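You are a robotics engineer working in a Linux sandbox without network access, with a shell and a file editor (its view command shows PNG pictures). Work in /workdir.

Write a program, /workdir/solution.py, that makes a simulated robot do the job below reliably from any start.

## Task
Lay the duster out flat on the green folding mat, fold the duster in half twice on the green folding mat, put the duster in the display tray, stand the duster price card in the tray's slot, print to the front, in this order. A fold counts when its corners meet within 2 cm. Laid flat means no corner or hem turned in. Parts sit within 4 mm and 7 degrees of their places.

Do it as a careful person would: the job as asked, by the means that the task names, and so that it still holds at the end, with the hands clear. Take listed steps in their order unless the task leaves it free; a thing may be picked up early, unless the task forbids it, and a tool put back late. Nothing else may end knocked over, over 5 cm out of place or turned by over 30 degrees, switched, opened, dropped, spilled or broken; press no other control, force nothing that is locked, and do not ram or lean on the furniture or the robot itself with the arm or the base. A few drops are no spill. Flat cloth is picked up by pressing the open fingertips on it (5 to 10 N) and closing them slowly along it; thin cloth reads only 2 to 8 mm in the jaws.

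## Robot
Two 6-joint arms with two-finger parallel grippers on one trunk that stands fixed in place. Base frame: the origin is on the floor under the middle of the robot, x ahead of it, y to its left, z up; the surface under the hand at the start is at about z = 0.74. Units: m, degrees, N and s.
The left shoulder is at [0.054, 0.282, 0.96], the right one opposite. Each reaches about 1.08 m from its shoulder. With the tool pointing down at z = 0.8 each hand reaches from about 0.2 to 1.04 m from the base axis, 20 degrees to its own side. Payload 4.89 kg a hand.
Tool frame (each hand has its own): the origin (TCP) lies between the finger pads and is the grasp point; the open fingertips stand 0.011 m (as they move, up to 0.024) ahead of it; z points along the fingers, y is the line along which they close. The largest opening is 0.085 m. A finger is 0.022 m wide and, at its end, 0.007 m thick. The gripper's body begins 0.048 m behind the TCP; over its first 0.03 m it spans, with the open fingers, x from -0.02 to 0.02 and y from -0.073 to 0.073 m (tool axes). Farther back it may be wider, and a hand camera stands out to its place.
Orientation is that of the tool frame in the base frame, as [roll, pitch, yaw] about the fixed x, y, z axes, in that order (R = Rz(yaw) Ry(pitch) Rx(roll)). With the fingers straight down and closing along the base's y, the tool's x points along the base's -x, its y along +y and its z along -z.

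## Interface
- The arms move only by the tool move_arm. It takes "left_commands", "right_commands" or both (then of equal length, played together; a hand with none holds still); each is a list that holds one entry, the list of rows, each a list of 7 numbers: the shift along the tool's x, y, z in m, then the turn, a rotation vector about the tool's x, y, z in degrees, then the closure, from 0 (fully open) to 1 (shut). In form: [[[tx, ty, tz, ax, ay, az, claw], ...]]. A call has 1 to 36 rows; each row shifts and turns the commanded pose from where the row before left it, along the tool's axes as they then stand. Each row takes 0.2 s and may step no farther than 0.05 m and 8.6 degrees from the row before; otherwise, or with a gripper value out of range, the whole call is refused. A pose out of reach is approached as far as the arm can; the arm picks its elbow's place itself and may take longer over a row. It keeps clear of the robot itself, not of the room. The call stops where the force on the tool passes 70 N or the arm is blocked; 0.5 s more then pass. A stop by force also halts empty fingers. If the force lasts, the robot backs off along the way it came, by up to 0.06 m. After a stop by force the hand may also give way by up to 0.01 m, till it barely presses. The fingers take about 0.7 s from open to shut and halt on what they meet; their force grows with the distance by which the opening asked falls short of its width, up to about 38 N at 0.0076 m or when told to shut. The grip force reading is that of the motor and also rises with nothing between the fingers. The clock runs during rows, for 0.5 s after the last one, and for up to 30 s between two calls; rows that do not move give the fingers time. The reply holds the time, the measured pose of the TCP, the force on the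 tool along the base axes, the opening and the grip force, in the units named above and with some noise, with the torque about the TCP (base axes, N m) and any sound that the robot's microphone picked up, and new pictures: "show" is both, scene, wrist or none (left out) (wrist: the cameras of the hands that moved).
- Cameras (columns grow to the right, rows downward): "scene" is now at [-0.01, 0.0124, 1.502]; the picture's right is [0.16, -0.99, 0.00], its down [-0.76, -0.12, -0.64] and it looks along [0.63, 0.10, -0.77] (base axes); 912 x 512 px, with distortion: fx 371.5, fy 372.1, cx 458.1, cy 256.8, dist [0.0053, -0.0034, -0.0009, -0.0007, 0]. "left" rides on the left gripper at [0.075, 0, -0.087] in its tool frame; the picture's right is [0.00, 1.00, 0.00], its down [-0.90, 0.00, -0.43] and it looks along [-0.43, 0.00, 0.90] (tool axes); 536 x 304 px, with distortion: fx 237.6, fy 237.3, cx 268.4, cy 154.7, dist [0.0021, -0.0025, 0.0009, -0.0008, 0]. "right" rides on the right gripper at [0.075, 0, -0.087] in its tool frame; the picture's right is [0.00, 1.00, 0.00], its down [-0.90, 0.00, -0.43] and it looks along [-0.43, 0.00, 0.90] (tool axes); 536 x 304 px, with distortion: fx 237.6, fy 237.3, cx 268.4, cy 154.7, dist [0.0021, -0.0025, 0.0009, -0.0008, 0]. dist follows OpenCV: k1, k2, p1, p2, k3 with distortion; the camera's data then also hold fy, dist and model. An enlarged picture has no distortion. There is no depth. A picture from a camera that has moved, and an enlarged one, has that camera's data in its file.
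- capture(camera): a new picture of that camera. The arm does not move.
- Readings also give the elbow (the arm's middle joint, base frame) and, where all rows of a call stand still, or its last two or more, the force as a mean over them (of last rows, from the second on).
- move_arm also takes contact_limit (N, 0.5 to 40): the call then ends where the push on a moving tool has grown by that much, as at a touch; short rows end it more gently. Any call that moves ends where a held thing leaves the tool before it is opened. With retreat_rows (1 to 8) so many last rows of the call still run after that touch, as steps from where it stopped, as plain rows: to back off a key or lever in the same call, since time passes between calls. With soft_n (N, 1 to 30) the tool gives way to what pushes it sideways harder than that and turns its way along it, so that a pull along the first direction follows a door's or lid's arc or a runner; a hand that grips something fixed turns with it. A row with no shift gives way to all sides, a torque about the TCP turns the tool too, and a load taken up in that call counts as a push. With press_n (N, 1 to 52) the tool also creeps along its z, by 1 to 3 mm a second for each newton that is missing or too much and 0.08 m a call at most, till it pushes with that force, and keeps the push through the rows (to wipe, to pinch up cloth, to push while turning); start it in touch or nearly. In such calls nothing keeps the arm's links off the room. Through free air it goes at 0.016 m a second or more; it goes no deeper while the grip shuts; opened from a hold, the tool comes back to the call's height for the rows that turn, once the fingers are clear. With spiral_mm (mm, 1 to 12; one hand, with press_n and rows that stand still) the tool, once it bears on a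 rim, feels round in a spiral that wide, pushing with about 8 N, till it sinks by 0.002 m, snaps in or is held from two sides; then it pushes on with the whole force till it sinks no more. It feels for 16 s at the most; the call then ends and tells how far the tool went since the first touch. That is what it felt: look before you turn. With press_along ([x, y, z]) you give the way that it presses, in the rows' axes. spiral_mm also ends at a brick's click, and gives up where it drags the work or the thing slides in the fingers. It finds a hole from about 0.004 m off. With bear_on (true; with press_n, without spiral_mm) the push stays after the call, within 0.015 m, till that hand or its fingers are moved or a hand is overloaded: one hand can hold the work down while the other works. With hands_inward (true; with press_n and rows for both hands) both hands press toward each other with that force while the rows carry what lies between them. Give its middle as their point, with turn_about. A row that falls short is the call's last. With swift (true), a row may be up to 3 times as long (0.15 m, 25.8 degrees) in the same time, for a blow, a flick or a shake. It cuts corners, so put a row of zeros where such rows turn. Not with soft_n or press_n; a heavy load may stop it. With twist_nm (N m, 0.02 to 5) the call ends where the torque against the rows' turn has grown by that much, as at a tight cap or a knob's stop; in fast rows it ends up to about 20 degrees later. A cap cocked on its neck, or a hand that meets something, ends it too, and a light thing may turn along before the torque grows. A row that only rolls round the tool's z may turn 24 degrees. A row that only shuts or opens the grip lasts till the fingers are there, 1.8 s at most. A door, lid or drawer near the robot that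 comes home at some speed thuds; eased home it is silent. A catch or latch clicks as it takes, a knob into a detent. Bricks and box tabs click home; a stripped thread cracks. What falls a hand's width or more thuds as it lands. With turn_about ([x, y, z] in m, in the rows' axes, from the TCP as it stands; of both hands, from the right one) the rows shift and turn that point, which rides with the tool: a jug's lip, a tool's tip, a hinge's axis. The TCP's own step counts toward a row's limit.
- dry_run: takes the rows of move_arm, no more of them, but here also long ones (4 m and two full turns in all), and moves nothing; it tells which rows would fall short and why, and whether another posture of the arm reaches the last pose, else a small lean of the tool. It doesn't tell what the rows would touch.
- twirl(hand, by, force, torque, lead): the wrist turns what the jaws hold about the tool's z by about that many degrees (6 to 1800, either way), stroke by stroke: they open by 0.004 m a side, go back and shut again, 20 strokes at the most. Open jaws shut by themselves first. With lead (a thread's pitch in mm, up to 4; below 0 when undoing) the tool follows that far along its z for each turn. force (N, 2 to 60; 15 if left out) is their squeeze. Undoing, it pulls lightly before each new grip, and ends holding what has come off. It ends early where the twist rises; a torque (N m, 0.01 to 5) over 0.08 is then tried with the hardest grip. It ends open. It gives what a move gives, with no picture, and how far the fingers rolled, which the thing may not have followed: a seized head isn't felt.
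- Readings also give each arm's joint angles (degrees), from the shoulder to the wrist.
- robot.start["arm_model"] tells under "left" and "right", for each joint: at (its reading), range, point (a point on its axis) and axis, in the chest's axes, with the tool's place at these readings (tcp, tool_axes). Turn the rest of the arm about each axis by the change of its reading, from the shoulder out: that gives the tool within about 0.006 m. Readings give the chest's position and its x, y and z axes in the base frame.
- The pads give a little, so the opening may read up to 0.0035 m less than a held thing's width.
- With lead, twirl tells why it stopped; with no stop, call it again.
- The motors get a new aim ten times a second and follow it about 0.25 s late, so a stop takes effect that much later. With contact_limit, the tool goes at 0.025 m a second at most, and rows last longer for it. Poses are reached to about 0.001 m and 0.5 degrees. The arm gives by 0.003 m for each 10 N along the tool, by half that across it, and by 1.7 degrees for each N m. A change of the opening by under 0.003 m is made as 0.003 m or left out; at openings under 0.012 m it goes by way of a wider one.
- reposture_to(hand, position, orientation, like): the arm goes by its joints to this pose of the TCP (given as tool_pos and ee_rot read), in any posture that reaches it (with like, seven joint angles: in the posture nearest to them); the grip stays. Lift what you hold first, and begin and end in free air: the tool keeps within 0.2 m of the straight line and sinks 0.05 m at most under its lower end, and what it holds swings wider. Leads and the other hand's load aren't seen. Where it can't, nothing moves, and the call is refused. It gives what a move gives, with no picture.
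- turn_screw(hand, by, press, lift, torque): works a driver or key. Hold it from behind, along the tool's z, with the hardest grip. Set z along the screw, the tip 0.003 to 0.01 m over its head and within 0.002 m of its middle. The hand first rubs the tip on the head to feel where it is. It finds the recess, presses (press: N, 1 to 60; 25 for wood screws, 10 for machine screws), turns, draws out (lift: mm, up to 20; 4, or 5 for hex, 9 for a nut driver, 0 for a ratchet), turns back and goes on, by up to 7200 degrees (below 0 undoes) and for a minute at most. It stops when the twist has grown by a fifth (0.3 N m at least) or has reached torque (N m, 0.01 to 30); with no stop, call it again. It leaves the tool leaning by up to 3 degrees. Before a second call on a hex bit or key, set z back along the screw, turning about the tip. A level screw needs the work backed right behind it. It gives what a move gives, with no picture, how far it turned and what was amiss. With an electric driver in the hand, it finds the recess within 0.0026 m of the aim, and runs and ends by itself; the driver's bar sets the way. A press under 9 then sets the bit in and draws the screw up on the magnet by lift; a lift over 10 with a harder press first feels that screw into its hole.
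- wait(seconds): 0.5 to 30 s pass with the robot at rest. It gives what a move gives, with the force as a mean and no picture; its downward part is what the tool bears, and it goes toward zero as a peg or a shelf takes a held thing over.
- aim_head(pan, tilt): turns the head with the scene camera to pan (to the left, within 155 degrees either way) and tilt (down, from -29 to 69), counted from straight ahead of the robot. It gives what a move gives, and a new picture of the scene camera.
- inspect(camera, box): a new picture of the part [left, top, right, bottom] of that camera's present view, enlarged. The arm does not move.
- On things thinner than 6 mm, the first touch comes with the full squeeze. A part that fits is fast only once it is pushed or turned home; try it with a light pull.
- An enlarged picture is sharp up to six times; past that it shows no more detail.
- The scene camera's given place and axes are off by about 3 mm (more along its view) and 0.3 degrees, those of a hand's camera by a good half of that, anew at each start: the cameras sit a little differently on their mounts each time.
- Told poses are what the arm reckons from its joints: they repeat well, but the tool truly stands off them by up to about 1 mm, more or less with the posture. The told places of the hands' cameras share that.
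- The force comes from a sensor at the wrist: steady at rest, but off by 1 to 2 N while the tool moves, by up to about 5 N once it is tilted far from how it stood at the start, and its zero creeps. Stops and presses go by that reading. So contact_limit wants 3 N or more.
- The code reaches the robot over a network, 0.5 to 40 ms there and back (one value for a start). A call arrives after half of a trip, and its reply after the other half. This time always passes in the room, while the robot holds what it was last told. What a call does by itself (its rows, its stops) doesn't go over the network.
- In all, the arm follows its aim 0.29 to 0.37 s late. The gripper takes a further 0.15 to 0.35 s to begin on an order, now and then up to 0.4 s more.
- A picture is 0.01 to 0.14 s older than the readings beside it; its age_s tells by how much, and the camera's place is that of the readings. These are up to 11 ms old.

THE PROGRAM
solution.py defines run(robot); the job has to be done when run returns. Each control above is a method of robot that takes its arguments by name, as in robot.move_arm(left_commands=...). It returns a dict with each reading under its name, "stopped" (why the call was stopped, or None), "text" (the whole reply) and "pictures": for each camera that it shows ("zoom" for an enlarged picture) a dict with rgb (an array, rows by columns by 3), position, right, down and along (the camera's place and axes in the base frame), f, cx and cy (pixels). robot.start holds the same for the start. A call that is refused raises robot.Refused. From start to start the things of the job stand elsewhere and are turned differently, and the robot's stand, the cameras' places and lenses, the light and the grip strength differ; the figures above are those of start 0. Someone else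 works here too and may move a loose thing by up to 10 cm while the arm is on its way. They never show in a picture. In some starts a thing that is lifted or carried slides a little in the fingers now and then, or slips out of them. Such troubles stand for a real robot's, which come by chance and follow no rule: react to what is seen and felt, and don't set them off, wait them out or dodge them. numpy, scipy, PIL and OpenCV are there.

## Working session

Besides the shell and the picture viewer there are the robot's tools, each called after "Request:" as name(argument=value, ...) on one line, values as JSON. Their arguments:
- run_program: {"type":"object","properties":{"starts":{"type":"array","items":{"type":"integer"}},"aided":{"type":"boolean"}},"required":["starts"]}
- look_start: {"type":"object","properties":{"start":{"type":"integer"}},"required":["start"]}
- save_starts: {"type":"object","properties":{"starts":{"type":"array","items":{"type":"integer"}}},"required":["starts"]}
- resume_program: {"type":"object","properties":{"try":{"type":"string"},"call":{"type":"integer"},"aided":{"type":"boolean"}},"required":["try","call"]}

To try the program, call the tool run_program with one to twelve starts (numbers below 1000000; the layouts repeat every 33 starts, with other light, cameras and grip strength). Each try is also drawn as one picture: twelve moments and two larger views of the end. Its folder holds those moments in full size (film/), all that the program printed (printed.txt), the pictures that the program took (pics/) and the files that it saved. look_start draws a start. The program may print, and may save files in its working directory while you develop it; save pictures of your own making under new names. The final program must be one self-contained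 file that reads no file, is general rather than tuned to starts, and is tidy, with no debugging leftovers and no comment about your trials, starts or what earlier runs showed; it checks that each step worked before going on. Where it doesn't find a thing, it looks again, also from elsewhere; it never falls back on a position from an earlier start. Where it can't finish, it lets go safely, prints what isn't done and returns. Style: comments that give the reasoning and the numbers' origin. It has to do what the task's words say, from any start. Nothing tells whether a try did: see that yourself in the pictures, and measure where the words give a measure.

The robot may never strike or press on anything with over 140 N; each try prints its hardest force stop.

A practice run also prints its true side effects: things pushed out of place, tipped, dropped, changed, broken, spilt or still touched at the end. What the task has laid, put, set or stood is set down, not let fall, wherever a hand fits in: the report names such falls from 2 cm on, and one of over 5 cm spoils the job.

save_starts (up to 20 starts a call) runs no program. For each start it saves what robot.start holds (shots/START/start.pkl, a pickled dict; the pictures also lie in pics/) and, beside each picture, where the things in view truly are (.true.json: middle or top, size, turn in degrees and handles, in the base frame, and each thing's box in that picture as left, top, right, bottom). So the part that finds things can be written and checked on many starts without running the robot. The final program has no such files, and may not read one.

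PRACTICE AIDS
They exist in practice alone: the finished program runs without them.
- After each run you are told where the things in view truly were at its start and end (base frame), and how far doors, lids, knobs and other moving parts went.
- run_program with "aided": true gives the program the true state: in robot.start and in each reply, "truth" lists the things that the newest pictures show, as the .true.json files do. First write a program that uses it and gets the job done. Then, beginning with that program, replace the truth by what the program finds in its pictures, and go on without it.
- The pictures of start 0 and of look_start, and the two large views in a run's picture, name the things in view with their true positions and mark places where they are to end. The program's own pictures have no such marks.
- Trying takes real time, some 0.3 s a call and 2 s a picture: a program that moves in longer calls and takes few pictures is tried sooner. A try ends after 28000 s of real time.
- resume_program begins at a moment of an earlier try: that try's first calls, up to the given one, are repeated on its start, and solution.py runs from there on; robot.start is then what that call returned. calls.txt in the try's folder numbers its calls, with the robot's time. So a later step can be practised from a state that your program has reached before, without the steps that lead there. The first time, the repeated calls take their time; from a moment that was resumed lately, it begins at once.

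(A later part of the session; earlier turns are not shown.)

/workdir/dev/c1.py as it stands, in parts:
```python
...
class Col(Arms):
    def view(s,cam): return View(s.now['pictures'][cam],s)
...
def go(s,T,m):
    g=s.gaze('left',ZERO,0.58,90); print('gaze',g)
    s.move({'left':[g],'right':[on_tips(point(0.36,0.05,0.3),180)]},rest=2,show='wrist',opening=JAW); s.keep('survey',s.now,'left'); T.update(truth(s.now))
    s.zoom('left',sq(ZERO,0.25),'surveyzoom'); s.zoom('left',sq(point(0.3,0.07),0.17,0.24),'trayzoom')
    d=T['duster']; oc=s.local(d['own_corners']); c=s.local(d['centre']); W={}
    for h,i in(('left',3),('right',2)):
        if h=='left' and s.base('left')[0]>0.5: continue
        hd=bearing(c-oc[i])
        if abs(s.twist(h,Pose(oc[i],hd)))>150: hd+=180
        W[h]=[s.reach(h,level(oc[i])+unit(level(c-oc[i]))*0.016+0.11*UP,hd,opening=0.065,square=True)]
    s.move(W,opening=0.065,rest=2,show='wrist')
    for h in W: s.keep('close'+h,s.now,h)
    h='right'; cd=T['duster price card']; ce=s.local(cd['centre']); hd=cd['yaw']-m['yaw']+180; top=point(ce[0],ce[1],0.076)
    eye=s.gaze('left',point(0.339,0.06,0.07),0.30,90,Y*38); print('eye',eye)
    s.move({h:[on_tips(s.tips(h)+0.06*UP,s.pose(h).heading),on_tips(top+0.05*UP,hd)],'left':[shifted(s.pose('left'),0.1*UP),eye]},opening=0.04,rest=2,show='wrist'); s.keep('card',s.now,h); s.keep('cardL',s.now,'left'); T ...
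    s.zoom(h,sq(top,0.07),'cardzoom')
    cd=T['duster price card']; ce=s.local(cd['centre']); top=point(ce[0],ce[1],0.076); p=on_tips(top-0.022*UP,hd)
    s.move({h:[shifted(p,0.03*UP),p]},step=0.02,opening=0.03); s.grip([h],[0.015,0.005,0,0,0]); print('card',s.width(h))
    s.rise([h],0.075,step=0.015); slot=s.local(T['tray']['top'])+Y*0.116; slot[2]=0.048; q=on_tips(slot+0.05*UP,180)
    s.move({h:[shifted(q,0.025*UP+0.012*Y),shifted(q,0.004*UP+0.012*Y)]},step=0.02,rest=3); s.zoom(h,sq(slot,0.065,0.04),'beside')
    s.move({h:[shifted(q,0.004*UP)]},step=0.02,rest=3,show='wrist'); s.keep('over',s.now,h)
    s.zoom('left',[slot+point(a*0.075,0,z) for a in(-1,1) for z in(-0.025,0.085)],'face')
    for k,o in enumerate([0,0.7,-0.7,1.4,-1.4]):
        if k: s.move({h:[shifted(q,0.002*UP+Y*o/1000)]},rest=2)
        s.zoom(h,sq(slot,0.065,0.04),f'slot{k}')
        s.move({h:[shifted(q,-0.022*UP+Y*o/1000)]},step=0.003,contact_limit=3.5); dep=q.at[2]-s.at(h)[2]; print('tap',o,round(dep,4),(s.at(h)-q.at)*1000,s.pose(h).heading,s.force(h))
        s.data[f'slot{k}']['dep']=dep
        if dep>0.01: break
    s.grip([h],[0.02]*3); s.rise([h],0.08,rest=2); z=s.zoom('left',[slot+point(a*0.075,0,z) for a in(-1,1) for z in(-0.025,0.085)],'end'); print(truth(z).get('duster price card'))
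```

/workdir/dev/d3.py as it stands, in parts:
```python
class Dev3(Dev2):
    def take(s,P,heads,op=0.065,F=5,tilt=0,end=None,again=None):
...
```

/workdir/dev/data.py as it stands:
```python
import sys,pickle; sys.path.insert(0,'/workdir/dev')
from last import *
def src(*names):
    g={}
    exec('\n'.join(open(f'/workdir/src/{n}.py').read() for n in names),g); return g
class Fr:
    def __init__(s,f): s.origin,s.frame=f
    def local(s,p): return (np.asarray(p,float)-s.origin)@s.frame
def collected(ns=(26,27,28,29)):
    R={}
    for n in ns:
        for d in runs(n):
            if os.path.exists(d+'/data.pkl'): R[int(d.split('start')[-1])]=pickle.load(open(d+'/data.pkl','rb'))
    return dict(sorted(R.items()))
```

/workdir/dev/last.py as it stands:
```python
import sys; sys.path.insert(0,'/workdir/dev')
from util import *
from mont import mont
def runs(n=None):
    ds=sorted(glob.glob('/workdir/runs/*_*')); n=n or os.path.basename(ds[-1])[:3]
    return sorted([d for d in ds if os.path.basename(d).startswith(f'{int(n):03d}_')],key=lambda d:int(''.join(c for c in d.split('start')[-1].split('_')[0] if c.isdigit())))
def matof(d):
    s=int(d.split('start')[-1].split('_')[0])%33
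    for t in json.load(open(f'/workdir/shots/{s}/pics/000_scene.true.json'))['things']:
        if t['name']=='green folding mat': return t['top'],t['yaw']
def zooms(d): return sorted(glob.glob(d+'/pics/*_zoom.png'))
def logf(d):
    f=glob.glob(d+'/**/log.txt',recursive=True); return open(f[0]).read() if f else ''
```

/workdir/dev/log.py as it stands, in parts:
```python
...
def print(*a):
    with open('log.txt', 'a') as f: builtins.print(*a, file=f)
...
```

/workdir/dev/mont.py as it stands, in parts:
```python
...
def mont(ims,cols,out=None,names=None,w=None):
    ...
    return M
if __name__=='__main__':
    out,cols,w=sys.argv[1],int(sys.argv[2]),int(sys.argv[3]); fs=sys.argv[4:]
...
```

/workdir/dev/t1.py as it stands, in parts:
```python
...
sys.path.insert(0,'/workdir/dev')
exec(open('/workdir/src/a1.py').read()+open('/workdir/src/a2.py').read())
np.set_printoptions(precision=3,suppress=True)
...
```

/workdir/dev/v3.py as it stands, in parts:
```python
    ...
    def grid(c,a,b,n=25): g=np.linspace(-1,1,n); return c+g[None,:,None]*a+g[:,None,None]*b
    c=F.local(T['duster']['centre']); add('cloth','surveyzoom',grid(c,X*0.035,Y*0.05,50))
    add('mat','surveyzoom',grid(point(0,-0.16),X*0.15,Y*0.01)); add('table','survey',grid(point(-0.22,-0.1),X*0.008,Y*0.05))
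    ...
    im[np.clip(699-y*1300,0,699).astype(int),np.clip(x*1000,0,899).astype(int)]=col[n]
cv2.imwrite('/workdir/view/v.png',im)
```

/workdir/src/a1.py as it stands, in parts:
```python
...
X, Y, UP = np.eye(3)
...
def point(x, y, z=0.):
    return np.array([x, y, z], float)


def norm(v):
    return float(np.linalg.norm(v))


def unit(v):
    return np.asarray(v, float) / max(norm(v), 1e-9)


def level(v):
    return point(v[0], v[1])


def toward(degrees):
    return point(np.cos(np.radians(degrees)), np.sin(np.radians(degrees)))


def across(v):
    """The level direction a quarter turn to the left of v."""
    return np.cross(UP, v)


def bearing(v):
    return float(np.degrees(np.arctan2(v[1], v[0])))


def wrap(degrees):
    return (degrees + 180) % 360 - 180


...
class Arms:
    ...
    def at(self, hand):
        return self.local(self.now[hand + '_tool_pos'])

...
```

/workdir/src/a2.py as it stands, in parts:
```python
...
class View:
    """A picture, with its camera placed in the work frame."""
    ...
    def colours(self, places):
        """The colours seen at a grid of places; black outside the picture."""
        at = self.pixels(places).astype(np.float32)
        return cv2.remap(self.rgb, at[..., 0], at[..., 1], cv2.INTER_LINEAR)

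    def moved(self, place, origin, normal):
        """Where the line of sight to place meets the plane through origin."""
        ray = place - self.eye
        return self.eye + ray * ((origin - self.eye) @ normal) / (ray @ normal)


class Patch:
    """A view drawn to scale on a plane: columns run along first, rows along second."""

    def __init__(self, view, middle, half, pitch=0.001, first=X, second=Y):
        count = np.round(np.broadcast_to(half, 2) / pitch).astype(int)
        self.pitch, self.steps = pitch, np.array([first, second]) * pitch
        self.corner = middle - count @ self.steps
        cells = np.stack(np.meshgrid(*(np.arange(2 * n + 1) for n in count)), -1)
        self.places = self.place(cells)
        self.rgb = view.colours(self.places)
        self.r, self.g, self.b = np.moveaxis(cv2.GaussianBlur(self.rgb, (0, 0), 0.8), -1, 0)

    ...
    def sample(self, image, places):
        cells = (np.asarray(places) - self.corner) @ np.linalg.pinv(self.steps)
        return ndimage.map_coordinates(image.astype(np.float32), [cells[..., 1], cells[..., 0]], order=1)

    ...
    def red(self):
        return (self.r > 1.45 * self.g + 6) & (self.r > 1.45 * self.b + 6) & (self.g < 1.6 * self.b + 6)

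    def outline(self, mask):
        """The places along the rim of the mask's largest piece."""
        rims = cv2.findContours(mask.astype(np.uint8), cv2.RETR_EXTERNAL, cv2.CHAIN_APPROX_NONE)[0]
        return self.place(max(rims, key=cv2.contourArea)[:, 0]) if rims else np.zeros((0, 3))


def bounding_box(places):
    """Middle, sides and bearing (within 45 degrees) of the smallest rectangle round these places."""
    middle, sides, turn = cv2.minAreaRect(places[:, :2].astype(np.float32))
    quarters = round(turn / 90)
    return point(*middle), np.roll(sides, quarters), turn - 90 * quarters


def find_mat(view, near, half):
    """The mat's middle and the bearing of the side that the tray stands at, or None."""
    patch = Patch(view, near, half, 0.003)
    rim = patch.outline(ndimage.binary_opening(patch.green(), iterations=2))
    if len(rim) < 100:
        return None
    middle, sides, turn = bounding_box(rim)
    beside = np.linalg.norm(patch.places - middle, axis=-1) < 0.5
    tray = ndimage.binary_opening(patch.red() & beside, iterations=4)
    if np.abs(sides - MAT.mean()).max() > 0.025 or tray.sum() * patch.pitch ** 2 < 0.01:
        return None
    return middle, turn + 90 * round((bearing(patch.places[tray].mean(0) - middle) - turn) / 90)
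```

```bash
cd /workdir; grep -r "left the tool" runs --include=log.txt -c | grep -v ":0" | tr '\n' ' '; echo; for s in 0 1 2 3 4 6 9 10; do grep -E "^card [0-9]|MOVE" runs/026_start$s/log.txt | tr '\n' ' '; echo; done; grep -B3 -A3 "left the tool" runs/02[345]*/log.txt | cut -c1-170 | head -60
```

```text
runs/025_start264/log.txt:1 runs/024_start264/log.txt:1 runs/016_start264/log.txt:1 runs/011_start198/log.txt:1 runs/016_start165/log.txt:1 runs/012_start297/log.txt:1 runs/013_start363/log.txt:1 runs/016_start66/log.txt:1 runs/026_start6/log.txt:1 runs/016_start132/log.txt:1 runs/016_start297/log.txt:1 runs/016_start363/log.txt:1 runs/011_start165/log.txt:2 runs/016_start396/log.txt:1 runs/025_start330/log.txt:1 runs/011_start330/log.txt:1 runs/027_start13/log.txt:1 runs/016_start330/log.txt:1 runs/014_start363/log.txt:1 runs/014_start264/log.txt:2 runs/014_start297/log.txt:3 runs/015_start198/log.txt:3 runs/013_start33/log.txt:1 runs/014_start33/log.txt:2 runs/012_start33/log.txt:1 runs/014_start165/log.txt:2 runs/015_start231/log.txt:1 runs/012_start363/log.txt:1 runs/014_start198/log.txt:3 runs/028_start24/log.txt:1 runs/016_start33/log.txt:1 runs/014_start132/log.txt:1 runs/014_start66/log.txt:3 runs/016_start231/log.txt:1 runs/013_start165/log.txt:1 runs/016_start198/log.txt:1 runs/015_start132/log.txt:1 runs/013_start66/log.txt:1 runs/013_start264/log.txt:1 runs/011_start99/log.txt:1 runs/012_start264/log.txt:1 runs/014_start99/log.txt:5 runs/012_start396/log.txt:1 runs/012_start66/log.txt:1 runs/014_start396/log.txt:3 runs/016_start99/log.txt:1 
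card 0.0011 
card 0.0012 
card 0.0011 
card 0.0012 
card 0.0013 
card 0.0013   MOVE stopped in row 9 (right hand): the held thing left the tool; the commanded pose is now the 
card 0.0013 
card 0.0012 
runs/024_start264/log.txt- taut 6 0.296 1.6
runs/024_start264/log.txt-fold1 open 0.53 top 0.014 [  30 -177    1] [ 30 138   4] [ 30 136  14] [  28 -178    3] [  3 315  10 315]
runs/024_start264/log.txt-GAPS [-2 -1  2] [ 0 -1 10] spread 0.316
runs/024_start264/log.txt:again stopped in row 10 (left hand): the held thing left the tool; the commanded pose is now the measured one [0.0301, 0.0291]
runs/024_start264/log.txt-pinch2 [0.004, 0.0] [np.float64(0.0057), np.float64(0.0021)] [0.0029, 0.0]
runs/024_start264/log.txt-STOPPED pinch2
runs/024_start264/log.txt-end open 0.51 top 0.031 [  30 -177    1] [ 29 136   4] [ 17 110  16] [  17 -153    1] [ 28 314  31 263]
--
runs/025_start264/log.txt-fold2 open 0.27 top 0.022 [40 46  3] [42 50  7] [44 48 11] [42 35  1] [12  6  5 17]
runs/025_start264/log.txt-GAPS [  1 -11  -2] [4 2 8] [1 4 4] spread 0.017
runs/025_start264/log.txt-hull [ 0.028 -0.106  0.013] [ 0.187 -0.11   0.018]
runs/025_start264/log.txt:again stopped in row 7 (right hand): the held thing left the tool; the commanded pose is now the measured one [0.068, 0.064]
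runs/025_start264/log.txt-pinch2 [0.004, 0.0032] [0.0028, 0.0024] [0.0035, 0.0032]
runs/025_start264/log.txt- taut 4 0.115 0.5
runs/025_start264/log.txt-lifted open 0.11 top 0.257 [280  25  87] [269  61 116] [288  66 123] [284  24  84] [ 5 47 21 57]
--
runs/025_start330/log.txt-GAPS [-1 -2  2] [-1 -1  6] spread 0.317
runs/025_start330/log.txt-stag open 0.52 top 0.016 [  32 -176    1] [ 31 139   3] [ 31 133   6] [  36 -173    3] [  5 315   6 306]
runs/025_start330/log.txt-GAPS [4 3 2] [ 0 -6  3] spread 0.315
runs/025_start330/log.txt:again stopped in row 9 (left hand): the held thing left the tool; the commanded pose is now the measured one [0.0517, 0.0381]
runs/025_start330/log.txt-pinch2 [0.0061, 0.0031] [0.0054, 0.0034] [0.0051, 0.0031]
runs/025_start330/log.txt- taut 2 0.13 0.4
runs/025_start330/log.txt-hang open 0.09 top 0.209 [35 74 44] [35 88 45] [37 97 51] [48 61 52] [20 14 11 38]
```

```bash
cd /workdir; python3 - <<'E'
s=open('src/a2.py').read()
s=s.replace('''    """A view drawn to scale on a plane: columns run along first, rows along second."""

    def __init__(self, view, middle, half,''','''    """Views from one place drawn to scale on a plane: columns run along first, rows along second."""

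    def __init__(self, views, middle, half,''')
s=s.replace("        self.rgb = view.colours(self.places)\n","        self.view = views[0]\n        self.rgb = np.max([view.colours(self.places) for view in views], 0)\n")
s=s.replace("Patch(view, near, half, 0.003)","Patch([view], near, half, 0.003)")
s=s.replace('''    def outline(self, mask):''','''    def yellowish(self):
        """Duster, card and wood. A blurred edge is taken where the colour has fallen to about half."""
        yellow = np.minimum(self.r, self.g) - self.b
        near = ndimage.maximum_filter(yellow, int(0.009 / self.pitch))
        return (yellow > 0.42 * near) & (yellow > 0.25 * self.g + 4)

    def hue(self):
        """0 for red, 1 for pure yellow: wood is at 0.6, the duster at 0.8, the card at 1."""
        return (self.g - self.b) / np.maximum(self.r - self.b, 1)

    def piece(self, mask, low=-9, high=9, least=2e-4):
        """The mask's largest piece of such a hue, holes filled, or None."""
        closed = cv2.morphologyEx(mask.astype(np.uint8), cv2.MORPH_CLOSE, np.ones((5, 5), np.uint8))
        count, labels, stats, _ = cv2.connectedComponentsWithStats(closed)
        hue = self.hue()
        for k in sorted(range(1, count), key=lambda k: -stats[k, 4]):
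            if stats[k, 4] * self.pitch ** 2 > least and low < np.median(hue[labels == k]) < high:
                return ndimage.binary_fill_holes(labels == k)
        return None

    def stripes(self):
        """How much redder than the cloth round it each place is: the duster's check reads 0.1 to 0.3."""
        hue = np.where(self.yellowish() | (self.r > self.b + 30), self.hue(), 1).clip(0, 1)
        size = np.ones((int(0.007 / self.pitch) | 1,) * 2, np.uint8)
        return cv2.morphologyEx(hue.astype(np.float32), cv2.MORPH_BLACKHAT, size)

    def outline(self, mask):''')
open('src/a2.py','w').write(s)
E
cat > src/a3.py <<'E'


DUSTER = 0.317       # its side; the red check has a pitch of a fifth of that and begins half a pitch in
Corner = namedtuple('Corner', 'at inward merit')


def line_through(places):
    """A point of the best line, its direction from the first place to the last, and the scatter about it."""
    middle = places.mean(0)
    _, spread, directions = np.linalg.svd(places - middle, full_matrices=False)
    return middle, directions[0] * np.sign(directions[0] @ (places[-1] - places[0])), spread[1] / len(places) ** 0.5


class Duster:
    """The duster as one patch shows it."""

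    def __init__(self, patch, mask):
        self.patch, self.mask = patch, mask
        self.stripes = patch.stripes() * ndimage.binary_erosion(mask, iterations=2)
        self.cells = patch.places[mask]
        self.middle, self.area = self.cells.mean(0), mask.sum() * patch.pitch ** 2
        rim = ndimage.gaussian_filter1d(patch.outline(mask), 1.5, axis=0, mode='wrap')
        way = np.r_[0, np.cumsum(np.linalg.norm(np.diff(rim, axis=0), axis=1))]
        self.rim = np.stack([np.interp(np.arange(0, way[-1], 0.002), way, c) for c in rim.T], 1)     # every 2 mm

    def inward(self, place, radius=0.04):
        near = np.linalg.norm(self.cells - place, axis=1) < radius
        return unit(level(self.cells[near].mean(0) - place))

    def corner(self, k):
        """A true corner is square, has straight hems, and a red line crosses each hem half a pitch from it."""
        tip = self.rim[k]
        hems = [line_through(self.rim.take(k + side * np.arange(3, 21), axis=0, mode='wrap')) for side in (-1, 1)]
        a, b = hems[0][1], hems[1][1]
        angle = np.degrees(np.arccos(np.clip(a @ b, -1, 1)))
        blunt = max(abs(across(d) @ (tip - p)) for p, d, _ in hems)
        shape = np.exp(-((angle - 92) / 35) ** 2 - ((hems[0][2] + hems[1][2]) / 0.003) ** 2 - (blunt / 0.007) ** 2)
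        reach, run = np.linspace(0.026, 0.038, 13)[:, None, None], np.linspace(0.005, 0.04, 18)[:, None]
        check = min(self.patch.sample(self.stripes, tip + reach * p + run * q).mean(1).max() for p, q in ((a, b), (b, a)))
        return Corner(tip, self.inward(tip), shape * (0.4 + 0.6 * min(check / 0.08, 1)))

    def corners(self):
        """Every place where the outline juts out, with its merit (0 to 1) as a corner of the cloth."""
        jut = np.linalg.norm(self.rim - (np.roll(self.rim, 10, 0) + np.roll(self.rim, -10, 0)) / 2, axis=1)
        outside = self.patch.sample(ndimage.uniform_filter(self.mask.astype(float), int(0.03 / self.patch.pitch)), self.rim) < 0.46
        peaks = (jut == ndimage.maximum_filter1d(jut, 17, mode='wrap')) & (jut > 0.004) & outside
        return [self.corner(k) for k in np.flatnonzero(peaks)]

    def handles(self):
        """The two places, from left to right, that are most likely the ends of one hem."""
        def worth(pair):
            a, b = pair
            span, line = norm(b.at - a.at), unit(b.at - a.at)
            one_sided = abs(np.sign((self.cells - a.at) @ across(line)).mean())
            return (a.merit + b.merit + 0.4 * one_sided + 8 * min(span, 0.3) - 30 * max(span - DUSTER - 0.02, 0)
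                    - 1.5 * (1 - line[0]))
        corners = self.corners()
        return max(((a, b) for a in corners for b in corners if b.at[0] > a.at[0]), key=worth)


def find_duster(patch):
    mask = patch.piece(patch.yellowish(), 0.67, 0.93, least=0.004)
    return None if mask is None else Duster(patch, mask)
E
cat > dev/v2.py <<'E'
from data import *
globals().update(src('a1','a2','a3'))
def draw(d,v,t=None,F=None,half=(0.165,0.13),c=None,pitch=0.001):
    c=d.middle if c is None else c
    P=Patch(v,point(c[0],c[1],0.002),half,pitch,X,-Y); im=np.ascontiguousarray(np.clip(P.rgb[...,::-1]*1.3,0,255).astype(np.uint8))
    px=lambda q:tuple(int(round(x)) for x in (q-P.corner)@np.linalg.pinv(P.steps))
    for q in d.rim[::2]: cv2.circle(im,px(q),0,(255,255,255),1)
    for k in d.corners(): cv2.putText(im,'%d'%(k.merit*100),px(k.at),0,0.4,(255,255,255),1); cv2.circle(im,px(k.at),2,(255,255,0),-1)
    a,b=d.handles(); cv2.line(im,px(a.at),px(b.at),(255,0,255),1)
    if t:
        for k,p in enumerate(F.local(t['own_corners'])): cv2.circle(im,px(v[0].moved(p,0.002*UP,UP)),5,(255,0,0) if p[2]<0.006 else (0,0,255),1)
    return im
if __name__=='__main__':
    ims=[];nm=[]
    for s,D in collected().items():
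        F=Fr(D['frame']); v=[View(D['surveyzoom']['pic'],F)]; t=D['survey']['truth'].get('duster') or D['surveyzoom']['truth']['duster']
        d=find_duster(Patch(v,point(0,0.03,0.002),0.28)); ims.append(draw(d,v,t,F)); nm.append(str(s))
    mont(ims[:16],4,'/workdir/view/v.png',nm[:16]); mont(ims[16:],4,'/workdir/view/v2.png',nm[16:])
E
cd dev; time python3 v2.py
```

```text
real	0m10.553s
user	0m10.015s
sys	0m0.885s
```

View /workdir/view/v.png

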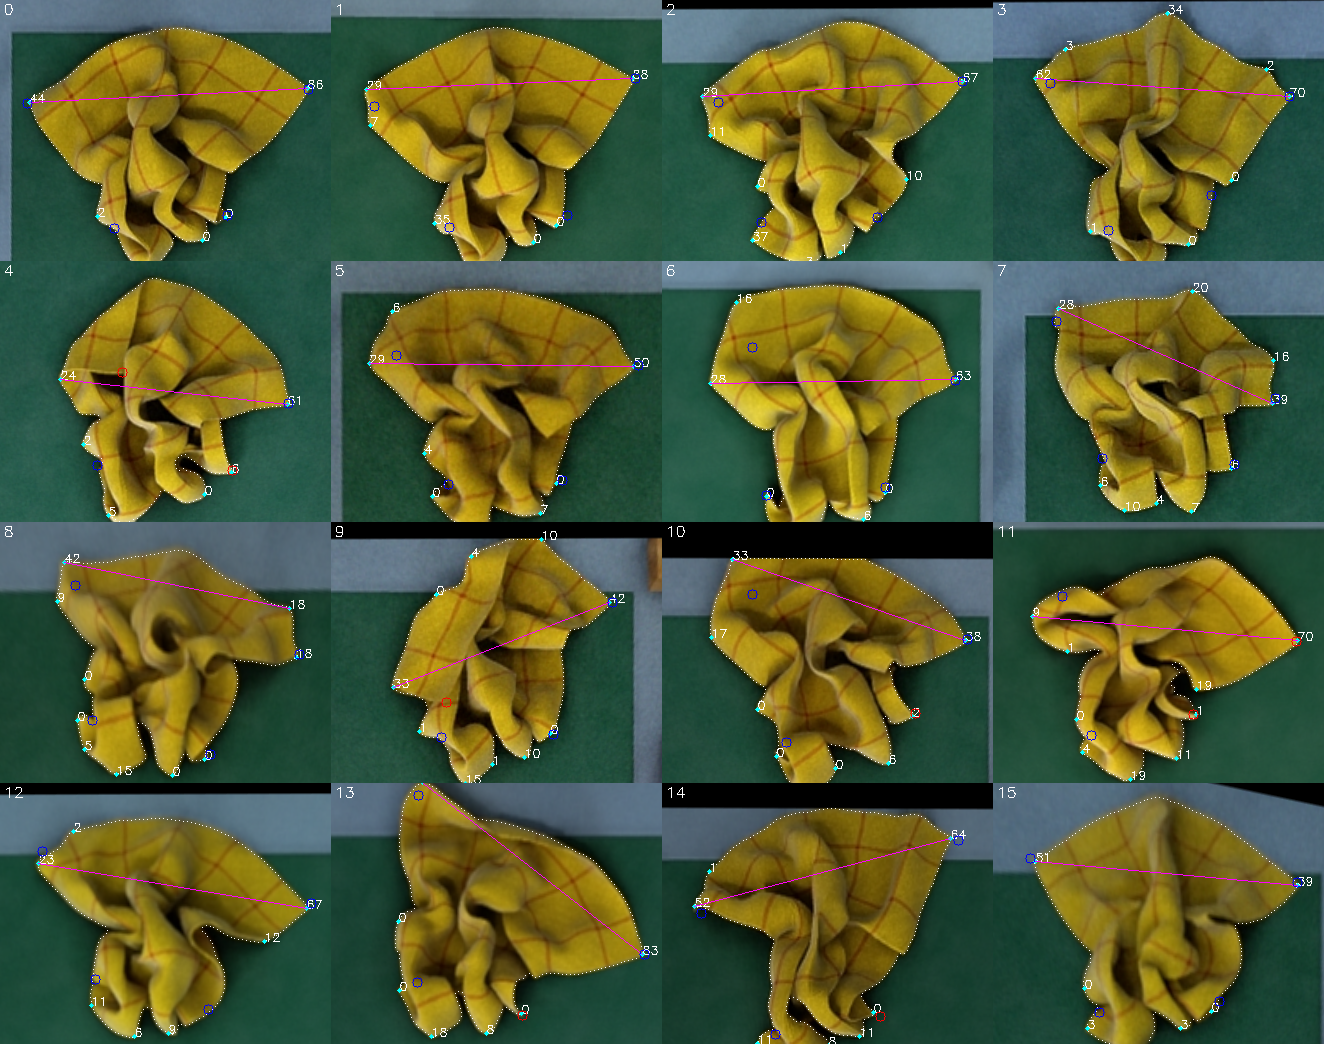

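View /workdir/view/v2.png

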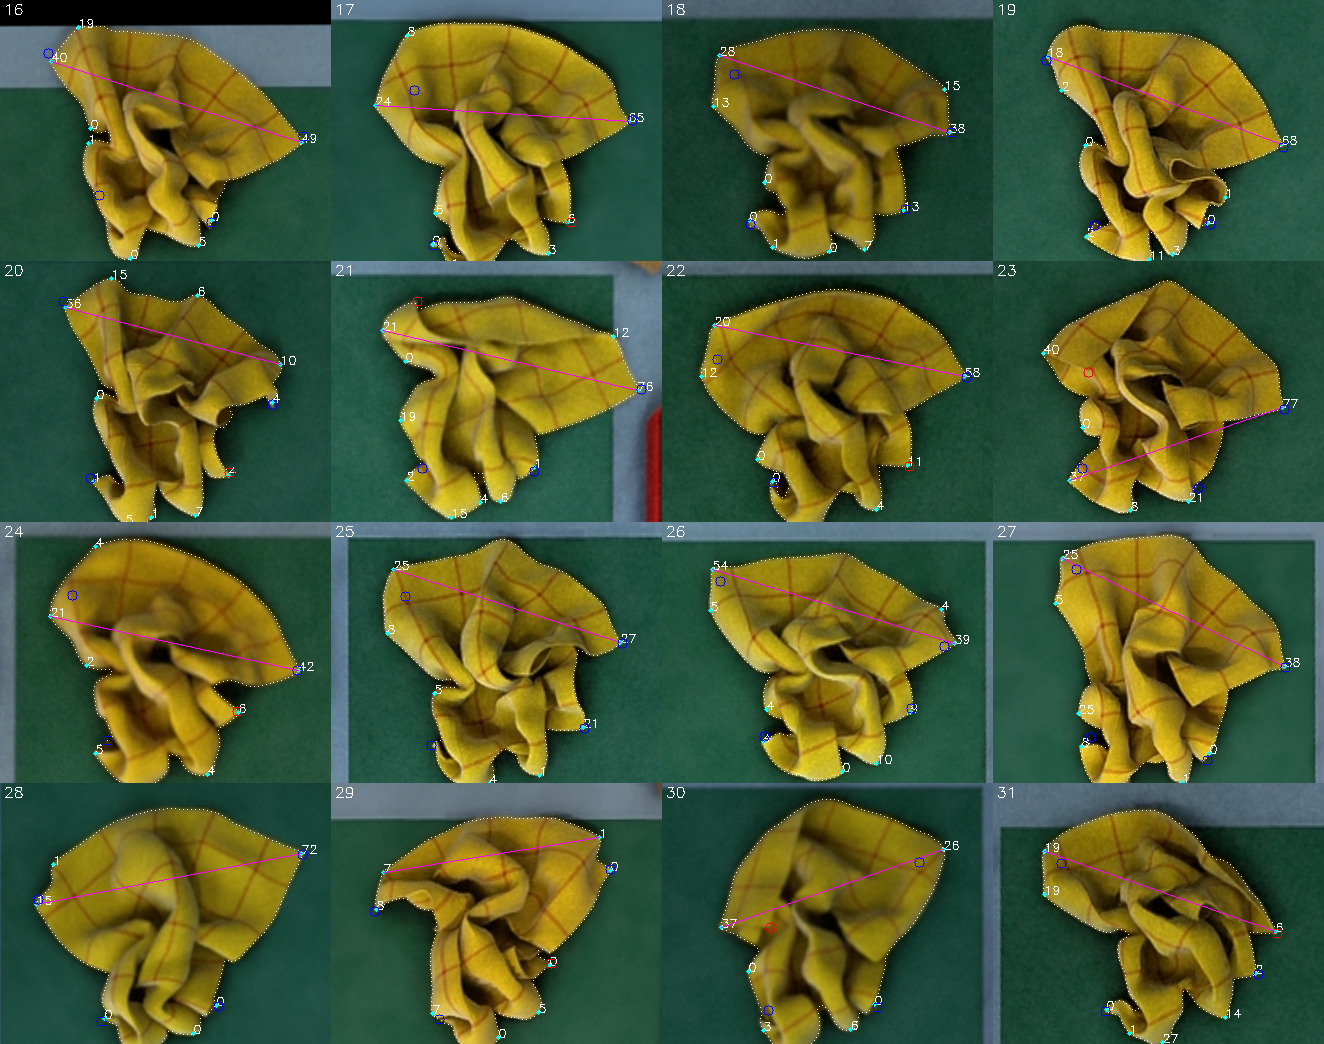

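```bash
cd /workdir; python3 - <<'E'
s=open('src/a2.py').read()
s=s.replace('''    def moved(self, place, origin, normal):
        """Where the line of sight to place meets the plane through origin."""
        ray = place - self.eye
        return self.eye + ray * ((origin - self.eye) @ normal) / (ray @ normal)
''','''    def moved(self, places, origin, normal):
        """Where the lines of sight to places meet the plane through origin."""
        rays = places - self.eye
        return self.eye + rays * ((origin - self.eye) @ normal) / (rays @ normal)[..., None]
''')
s=s.replace('''

def bounding_box(''','''
    def fit(self, mask, model, starts):
        """The parameters with which the points of model cast the mask's convex outline, and the mean miss.

        The two outlines are compared by how far they reach in each of 48 directions."""
        first, second = self.steps / self.pitch
        fan = np.array([np.cos(a) * first + np.sin(a) * second for a in np.arange(48) * np.pi / 24]).T
        seen = (self.places[mask] @ fan).max(0)

        def miss(values):
            return (self.view.moved(model(*values), self.corner, np.cross(first, second)) @ fan).max(0) - seen
        best = min((optimize.least_squares(miss, start, loss='cauchy', f_scale=2 * self.pitch, x_scale='jac')
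                    for start in starts), key=lambda result: result.cost)
        return best.x, float(np.abs(best.fun).mean())


def bounding_box(''')
open('src/a2.py','w').write(s)
E
cat > src/a2b.py <<'E'


# Sizes of the things, with heights counted from the mat's top. The table is 2 mm lower.
TABLE, RIM, SLOT_TOP, STAND_TOP = -0.002, 0.027, 0.048, 0.022
SLOT_BACK, SLOT_LENGTH, SLOT_DEPTH = 0.116, 0.101, 0.018
CARD_LENGTH, CARD_HEIGHT, CARD_TOP = 0.098, 0.072, 0.076
Thing = namedtuple('Thing', 'at turn')


def box(xs, ys, zs):
    return np.array([(x, y, z) for x in xs for y in ys for z in zs], float)


def placed(shape, thing):
    along = toward(thing.turn)
    return thing.at + shape @ np.array([along, across(along), UP])


TRAY = np.vstack([box((-0.11, 0.11), (-0.1, 0.1), (TABLE, RIM)), box((-0.1, 0.1), (-0.11, 0.11), (TABLE, RIM)),
                  box((-0.107, 0.107), (-0.107, 0.107), (TABLE, RIM)),
                  box((-0.055, 0.055), (0.11, 0.122), (TABLE, SLOT_TOP))])
STAND = box((-0.06, 0.06), (-0.025, 0.025), (TABLE, STAND_TOP))
STANDING_CARD = box((-CARD_LENGTH / 2, CARD_LENGTH / 2), (0,), (STAND_TOP, CARD_TOP))


def locate(patch, mask, shape, turns, within):
    """The upright thing of this shape that casts the mask, or None."""
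    if mask is None:
        return None
    x, y, _ = patch.places[mask].mean(0)
    (x, y, turn), miss = patch.fit(mask, lambda x, y, turn: placed(shape, Thing(point(x, y), turn)),
                                   [(x, y, turn) for turn in turns])
    return Thing(point(x, y), turn) if miss < within else None


def find_tray(views, near):
    """The tray's middle and turn; its slot is at the back, a quarter turn to the left of that."""
    patch = Patch(views, near + RIM * UP, 0.3, 0.002)
    on_table = ndimage.binary_opening(patch.red())
    return locate(patch, patch.piece(on_table, least=0.004), TRAY, (0, 90, 180, 270), 0.005)


def find_stand(views, near):
    patch = Patch(views, near + STAND_TOP * UP, 0.3, 0.0015)
    wood = ndimage.binary_opening(patch.yellowish() & (abs(patch.hue() - 0.58) < 0.12), iterations=2)
    # The card cuts the stand's picture in two, so the halves are joined first.
    whole = patch.piece(ndimage.binary_dilation(wood, iterations=7), least=0.002)
    stand = locate(patch, None if whole is None else whole & wood, STAND, (-60, 0, 60), 0.007)
    return stand and Thing(stand.at, wrap(2 * stand.turn) / 2)


def card_mask(patch):
    """The card is yellow all round its print."""
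    return patch.piece(patch.yellowish() & (patch.hue() > 0.9), least=5e-4)
E
cat > dev/t2.py <<'E'
from data import *
globals().update(src('a1','a2','a2b','a3'))
np.set_printoptions(precision=1,suppress=True,linewidth=200)
for s,D in collected().items():
    F=Fr(D['frame']); T={}
    for k in D:
        if k!='frame': T={**D[k]['truth'],**T}
    yaw=bearing(D['frame'][1][:,0]); out=[s]
    def err(th,t,key='centre'): return None if th is None else np.r_[(th.at-F.local(t[key]))[:2]*1000,wrap(th.turn-t['yaw']+yaw)]
    v=[View(D['trayzoom']['pic'],F)]
    out+=[err(find_tray(v,point(0.33,0)),T['tray'],'top') if 'tray' in T else 0]
    if 'card stand' in T:
        out+=[err(find_stand(v,point(0.33,0.1)),T['card stand'])]
        if 'cardzoom' in D: out+=[err(find_stand([View(D['card']['pic'],F)],point(0.33,0.1)),T['card stand'])]
        P=Patch(v,F.local(T['card stand']['centre'])*[1,1,0]+0.05*UP,0.1); out+=[err(locate(P,card_mask(P),STANDING_CARD,(-30,30),0.004),T['duster price card'])]
    print(*out)
E
cd dev; time python3 t2.py
```

```text
0 [ 0.3  1.9 -0.1] None [ 0.6  1.3 -1.5] [-0.7  0.1 -1.4]
1 [-1.9 -2.2 -0.5] [ 3.1 -1.9  1.2] [ 0.3  2.4 -0.5] [-1.5 -2.5 -1. ]
2 [ 4.1  0.7 -0. ] [6.2 1.6 2.2] [0.4 0.6 2. ] [ 0.9 -0.2 -0.2]
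3 [ 3.3 -0.1 -0. ] None [ 3.7 -1.1 -1.8] None
4 [ 2.3 -0.9 -0. ] [-3.9 -3.6 -3.5] [1.  3.  1.4] None
5 [-3.9  2.2  0. ] None None
6 [ 0.9  0.7 -0. ] None None None
7 [-2.3 -2.9  0. ] None None
8 [ 0.8 -0.1  0.3] [1.4 3.6 2.1] [-1.9 -0.5 -1.4]
9 [ 0.2  0.7 -0. ] [2.3 3.3 1.1] [ 1.8 -0.6  0. ] [-2.7 -1.1  0.8]
10 [-0.5 -1.  -0.2] [3.  0.9 1.6] [5.4 0.3 1.5] [-4.  -3.7 -1.2]
11 [3.5 1.5 0. ] [3.9 2.8 1.9] [-1.   1.1 -1.4] None
12 [-1.8 -2.4  0. ] None [ 1.3 -0.9  0.4] [-7.1 -5.4 -0.6]
13 [2.1 1.  0. ] None [-1.1  0.9  0.3] [-0.1 -0.3 -0.6]
14 [-3.5  4.2  0.1] [-3.8  7.5  1.2] [0.8 1.4 0.2] [-9.1  1.3 -0.3]
15 [ 2.  -2.7  0. ] None None [ 0.8 -3.2 -0.5]
16 [-0.2 -1.8 -0. ] [ 0.6 -0.9  2.6] [1.4 1.2 0.1] [ 1.9 -0.5  1.3]
17 [-2.  -0.9 -0. ] None [ 1.4 -1.7 -0.4] None
18 [ 1.1  1.2 -0.1] None [-2.5 -0.6  0.8] [-2.6 -1.  -0.6]
19 [ 0.4  3.1 -0. ] None [ 0.   1.4 -0.2] None
20 [ 2. -2. -0.] None [ 1.6 -1.1  1. ] None
21 [ 0.5 -0.2 -0. ] None [-1.8 -1.3  0.5] None
22 [ 1.3  2.7 -0. ] None [-0.3 -0.6  0.4] None
23 [ 0.6  3.7 -0. ] None [-1.1 -0.5 -0.1] [-3.2  2.1 -0.6]
24 [ 0.9 -0.6 -0.3] None [0.4 0.5 0.7] None
25 [ 1.1  2.3 -0. ] [ -3.  -12.7 -15.6] [ 1.1  1.8 -1.4] [-3.3 -0.2 -1.1]
26 [-0.5 -1.7  0. ] None [1.1 0.7 0.5] [-2.5 -4.8 -0.4]
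27 [ 1.4  0.6 -0.1] [-2.6 -2.8  0.8] [1.4 0.8 0.7] None
28 [ 1.3  2.6 -0.2] None [ 3.5 -0.  -1.2] None
29 [ 2.6  1.  -0.2] [-197.6 -164.7   61. ] [ 2.7  0.3 -1.4] None
30 [ 0.7  2.8 -0.2] None [-0.3 -1.6  1. ] [-2.6  1.  -0.6]
31 [-1.4  1.7 -0. ] None [-0.3  2.4 -0.9] None
real	0m17.694s
user	0m20.100s
sys	0m1.523s
```

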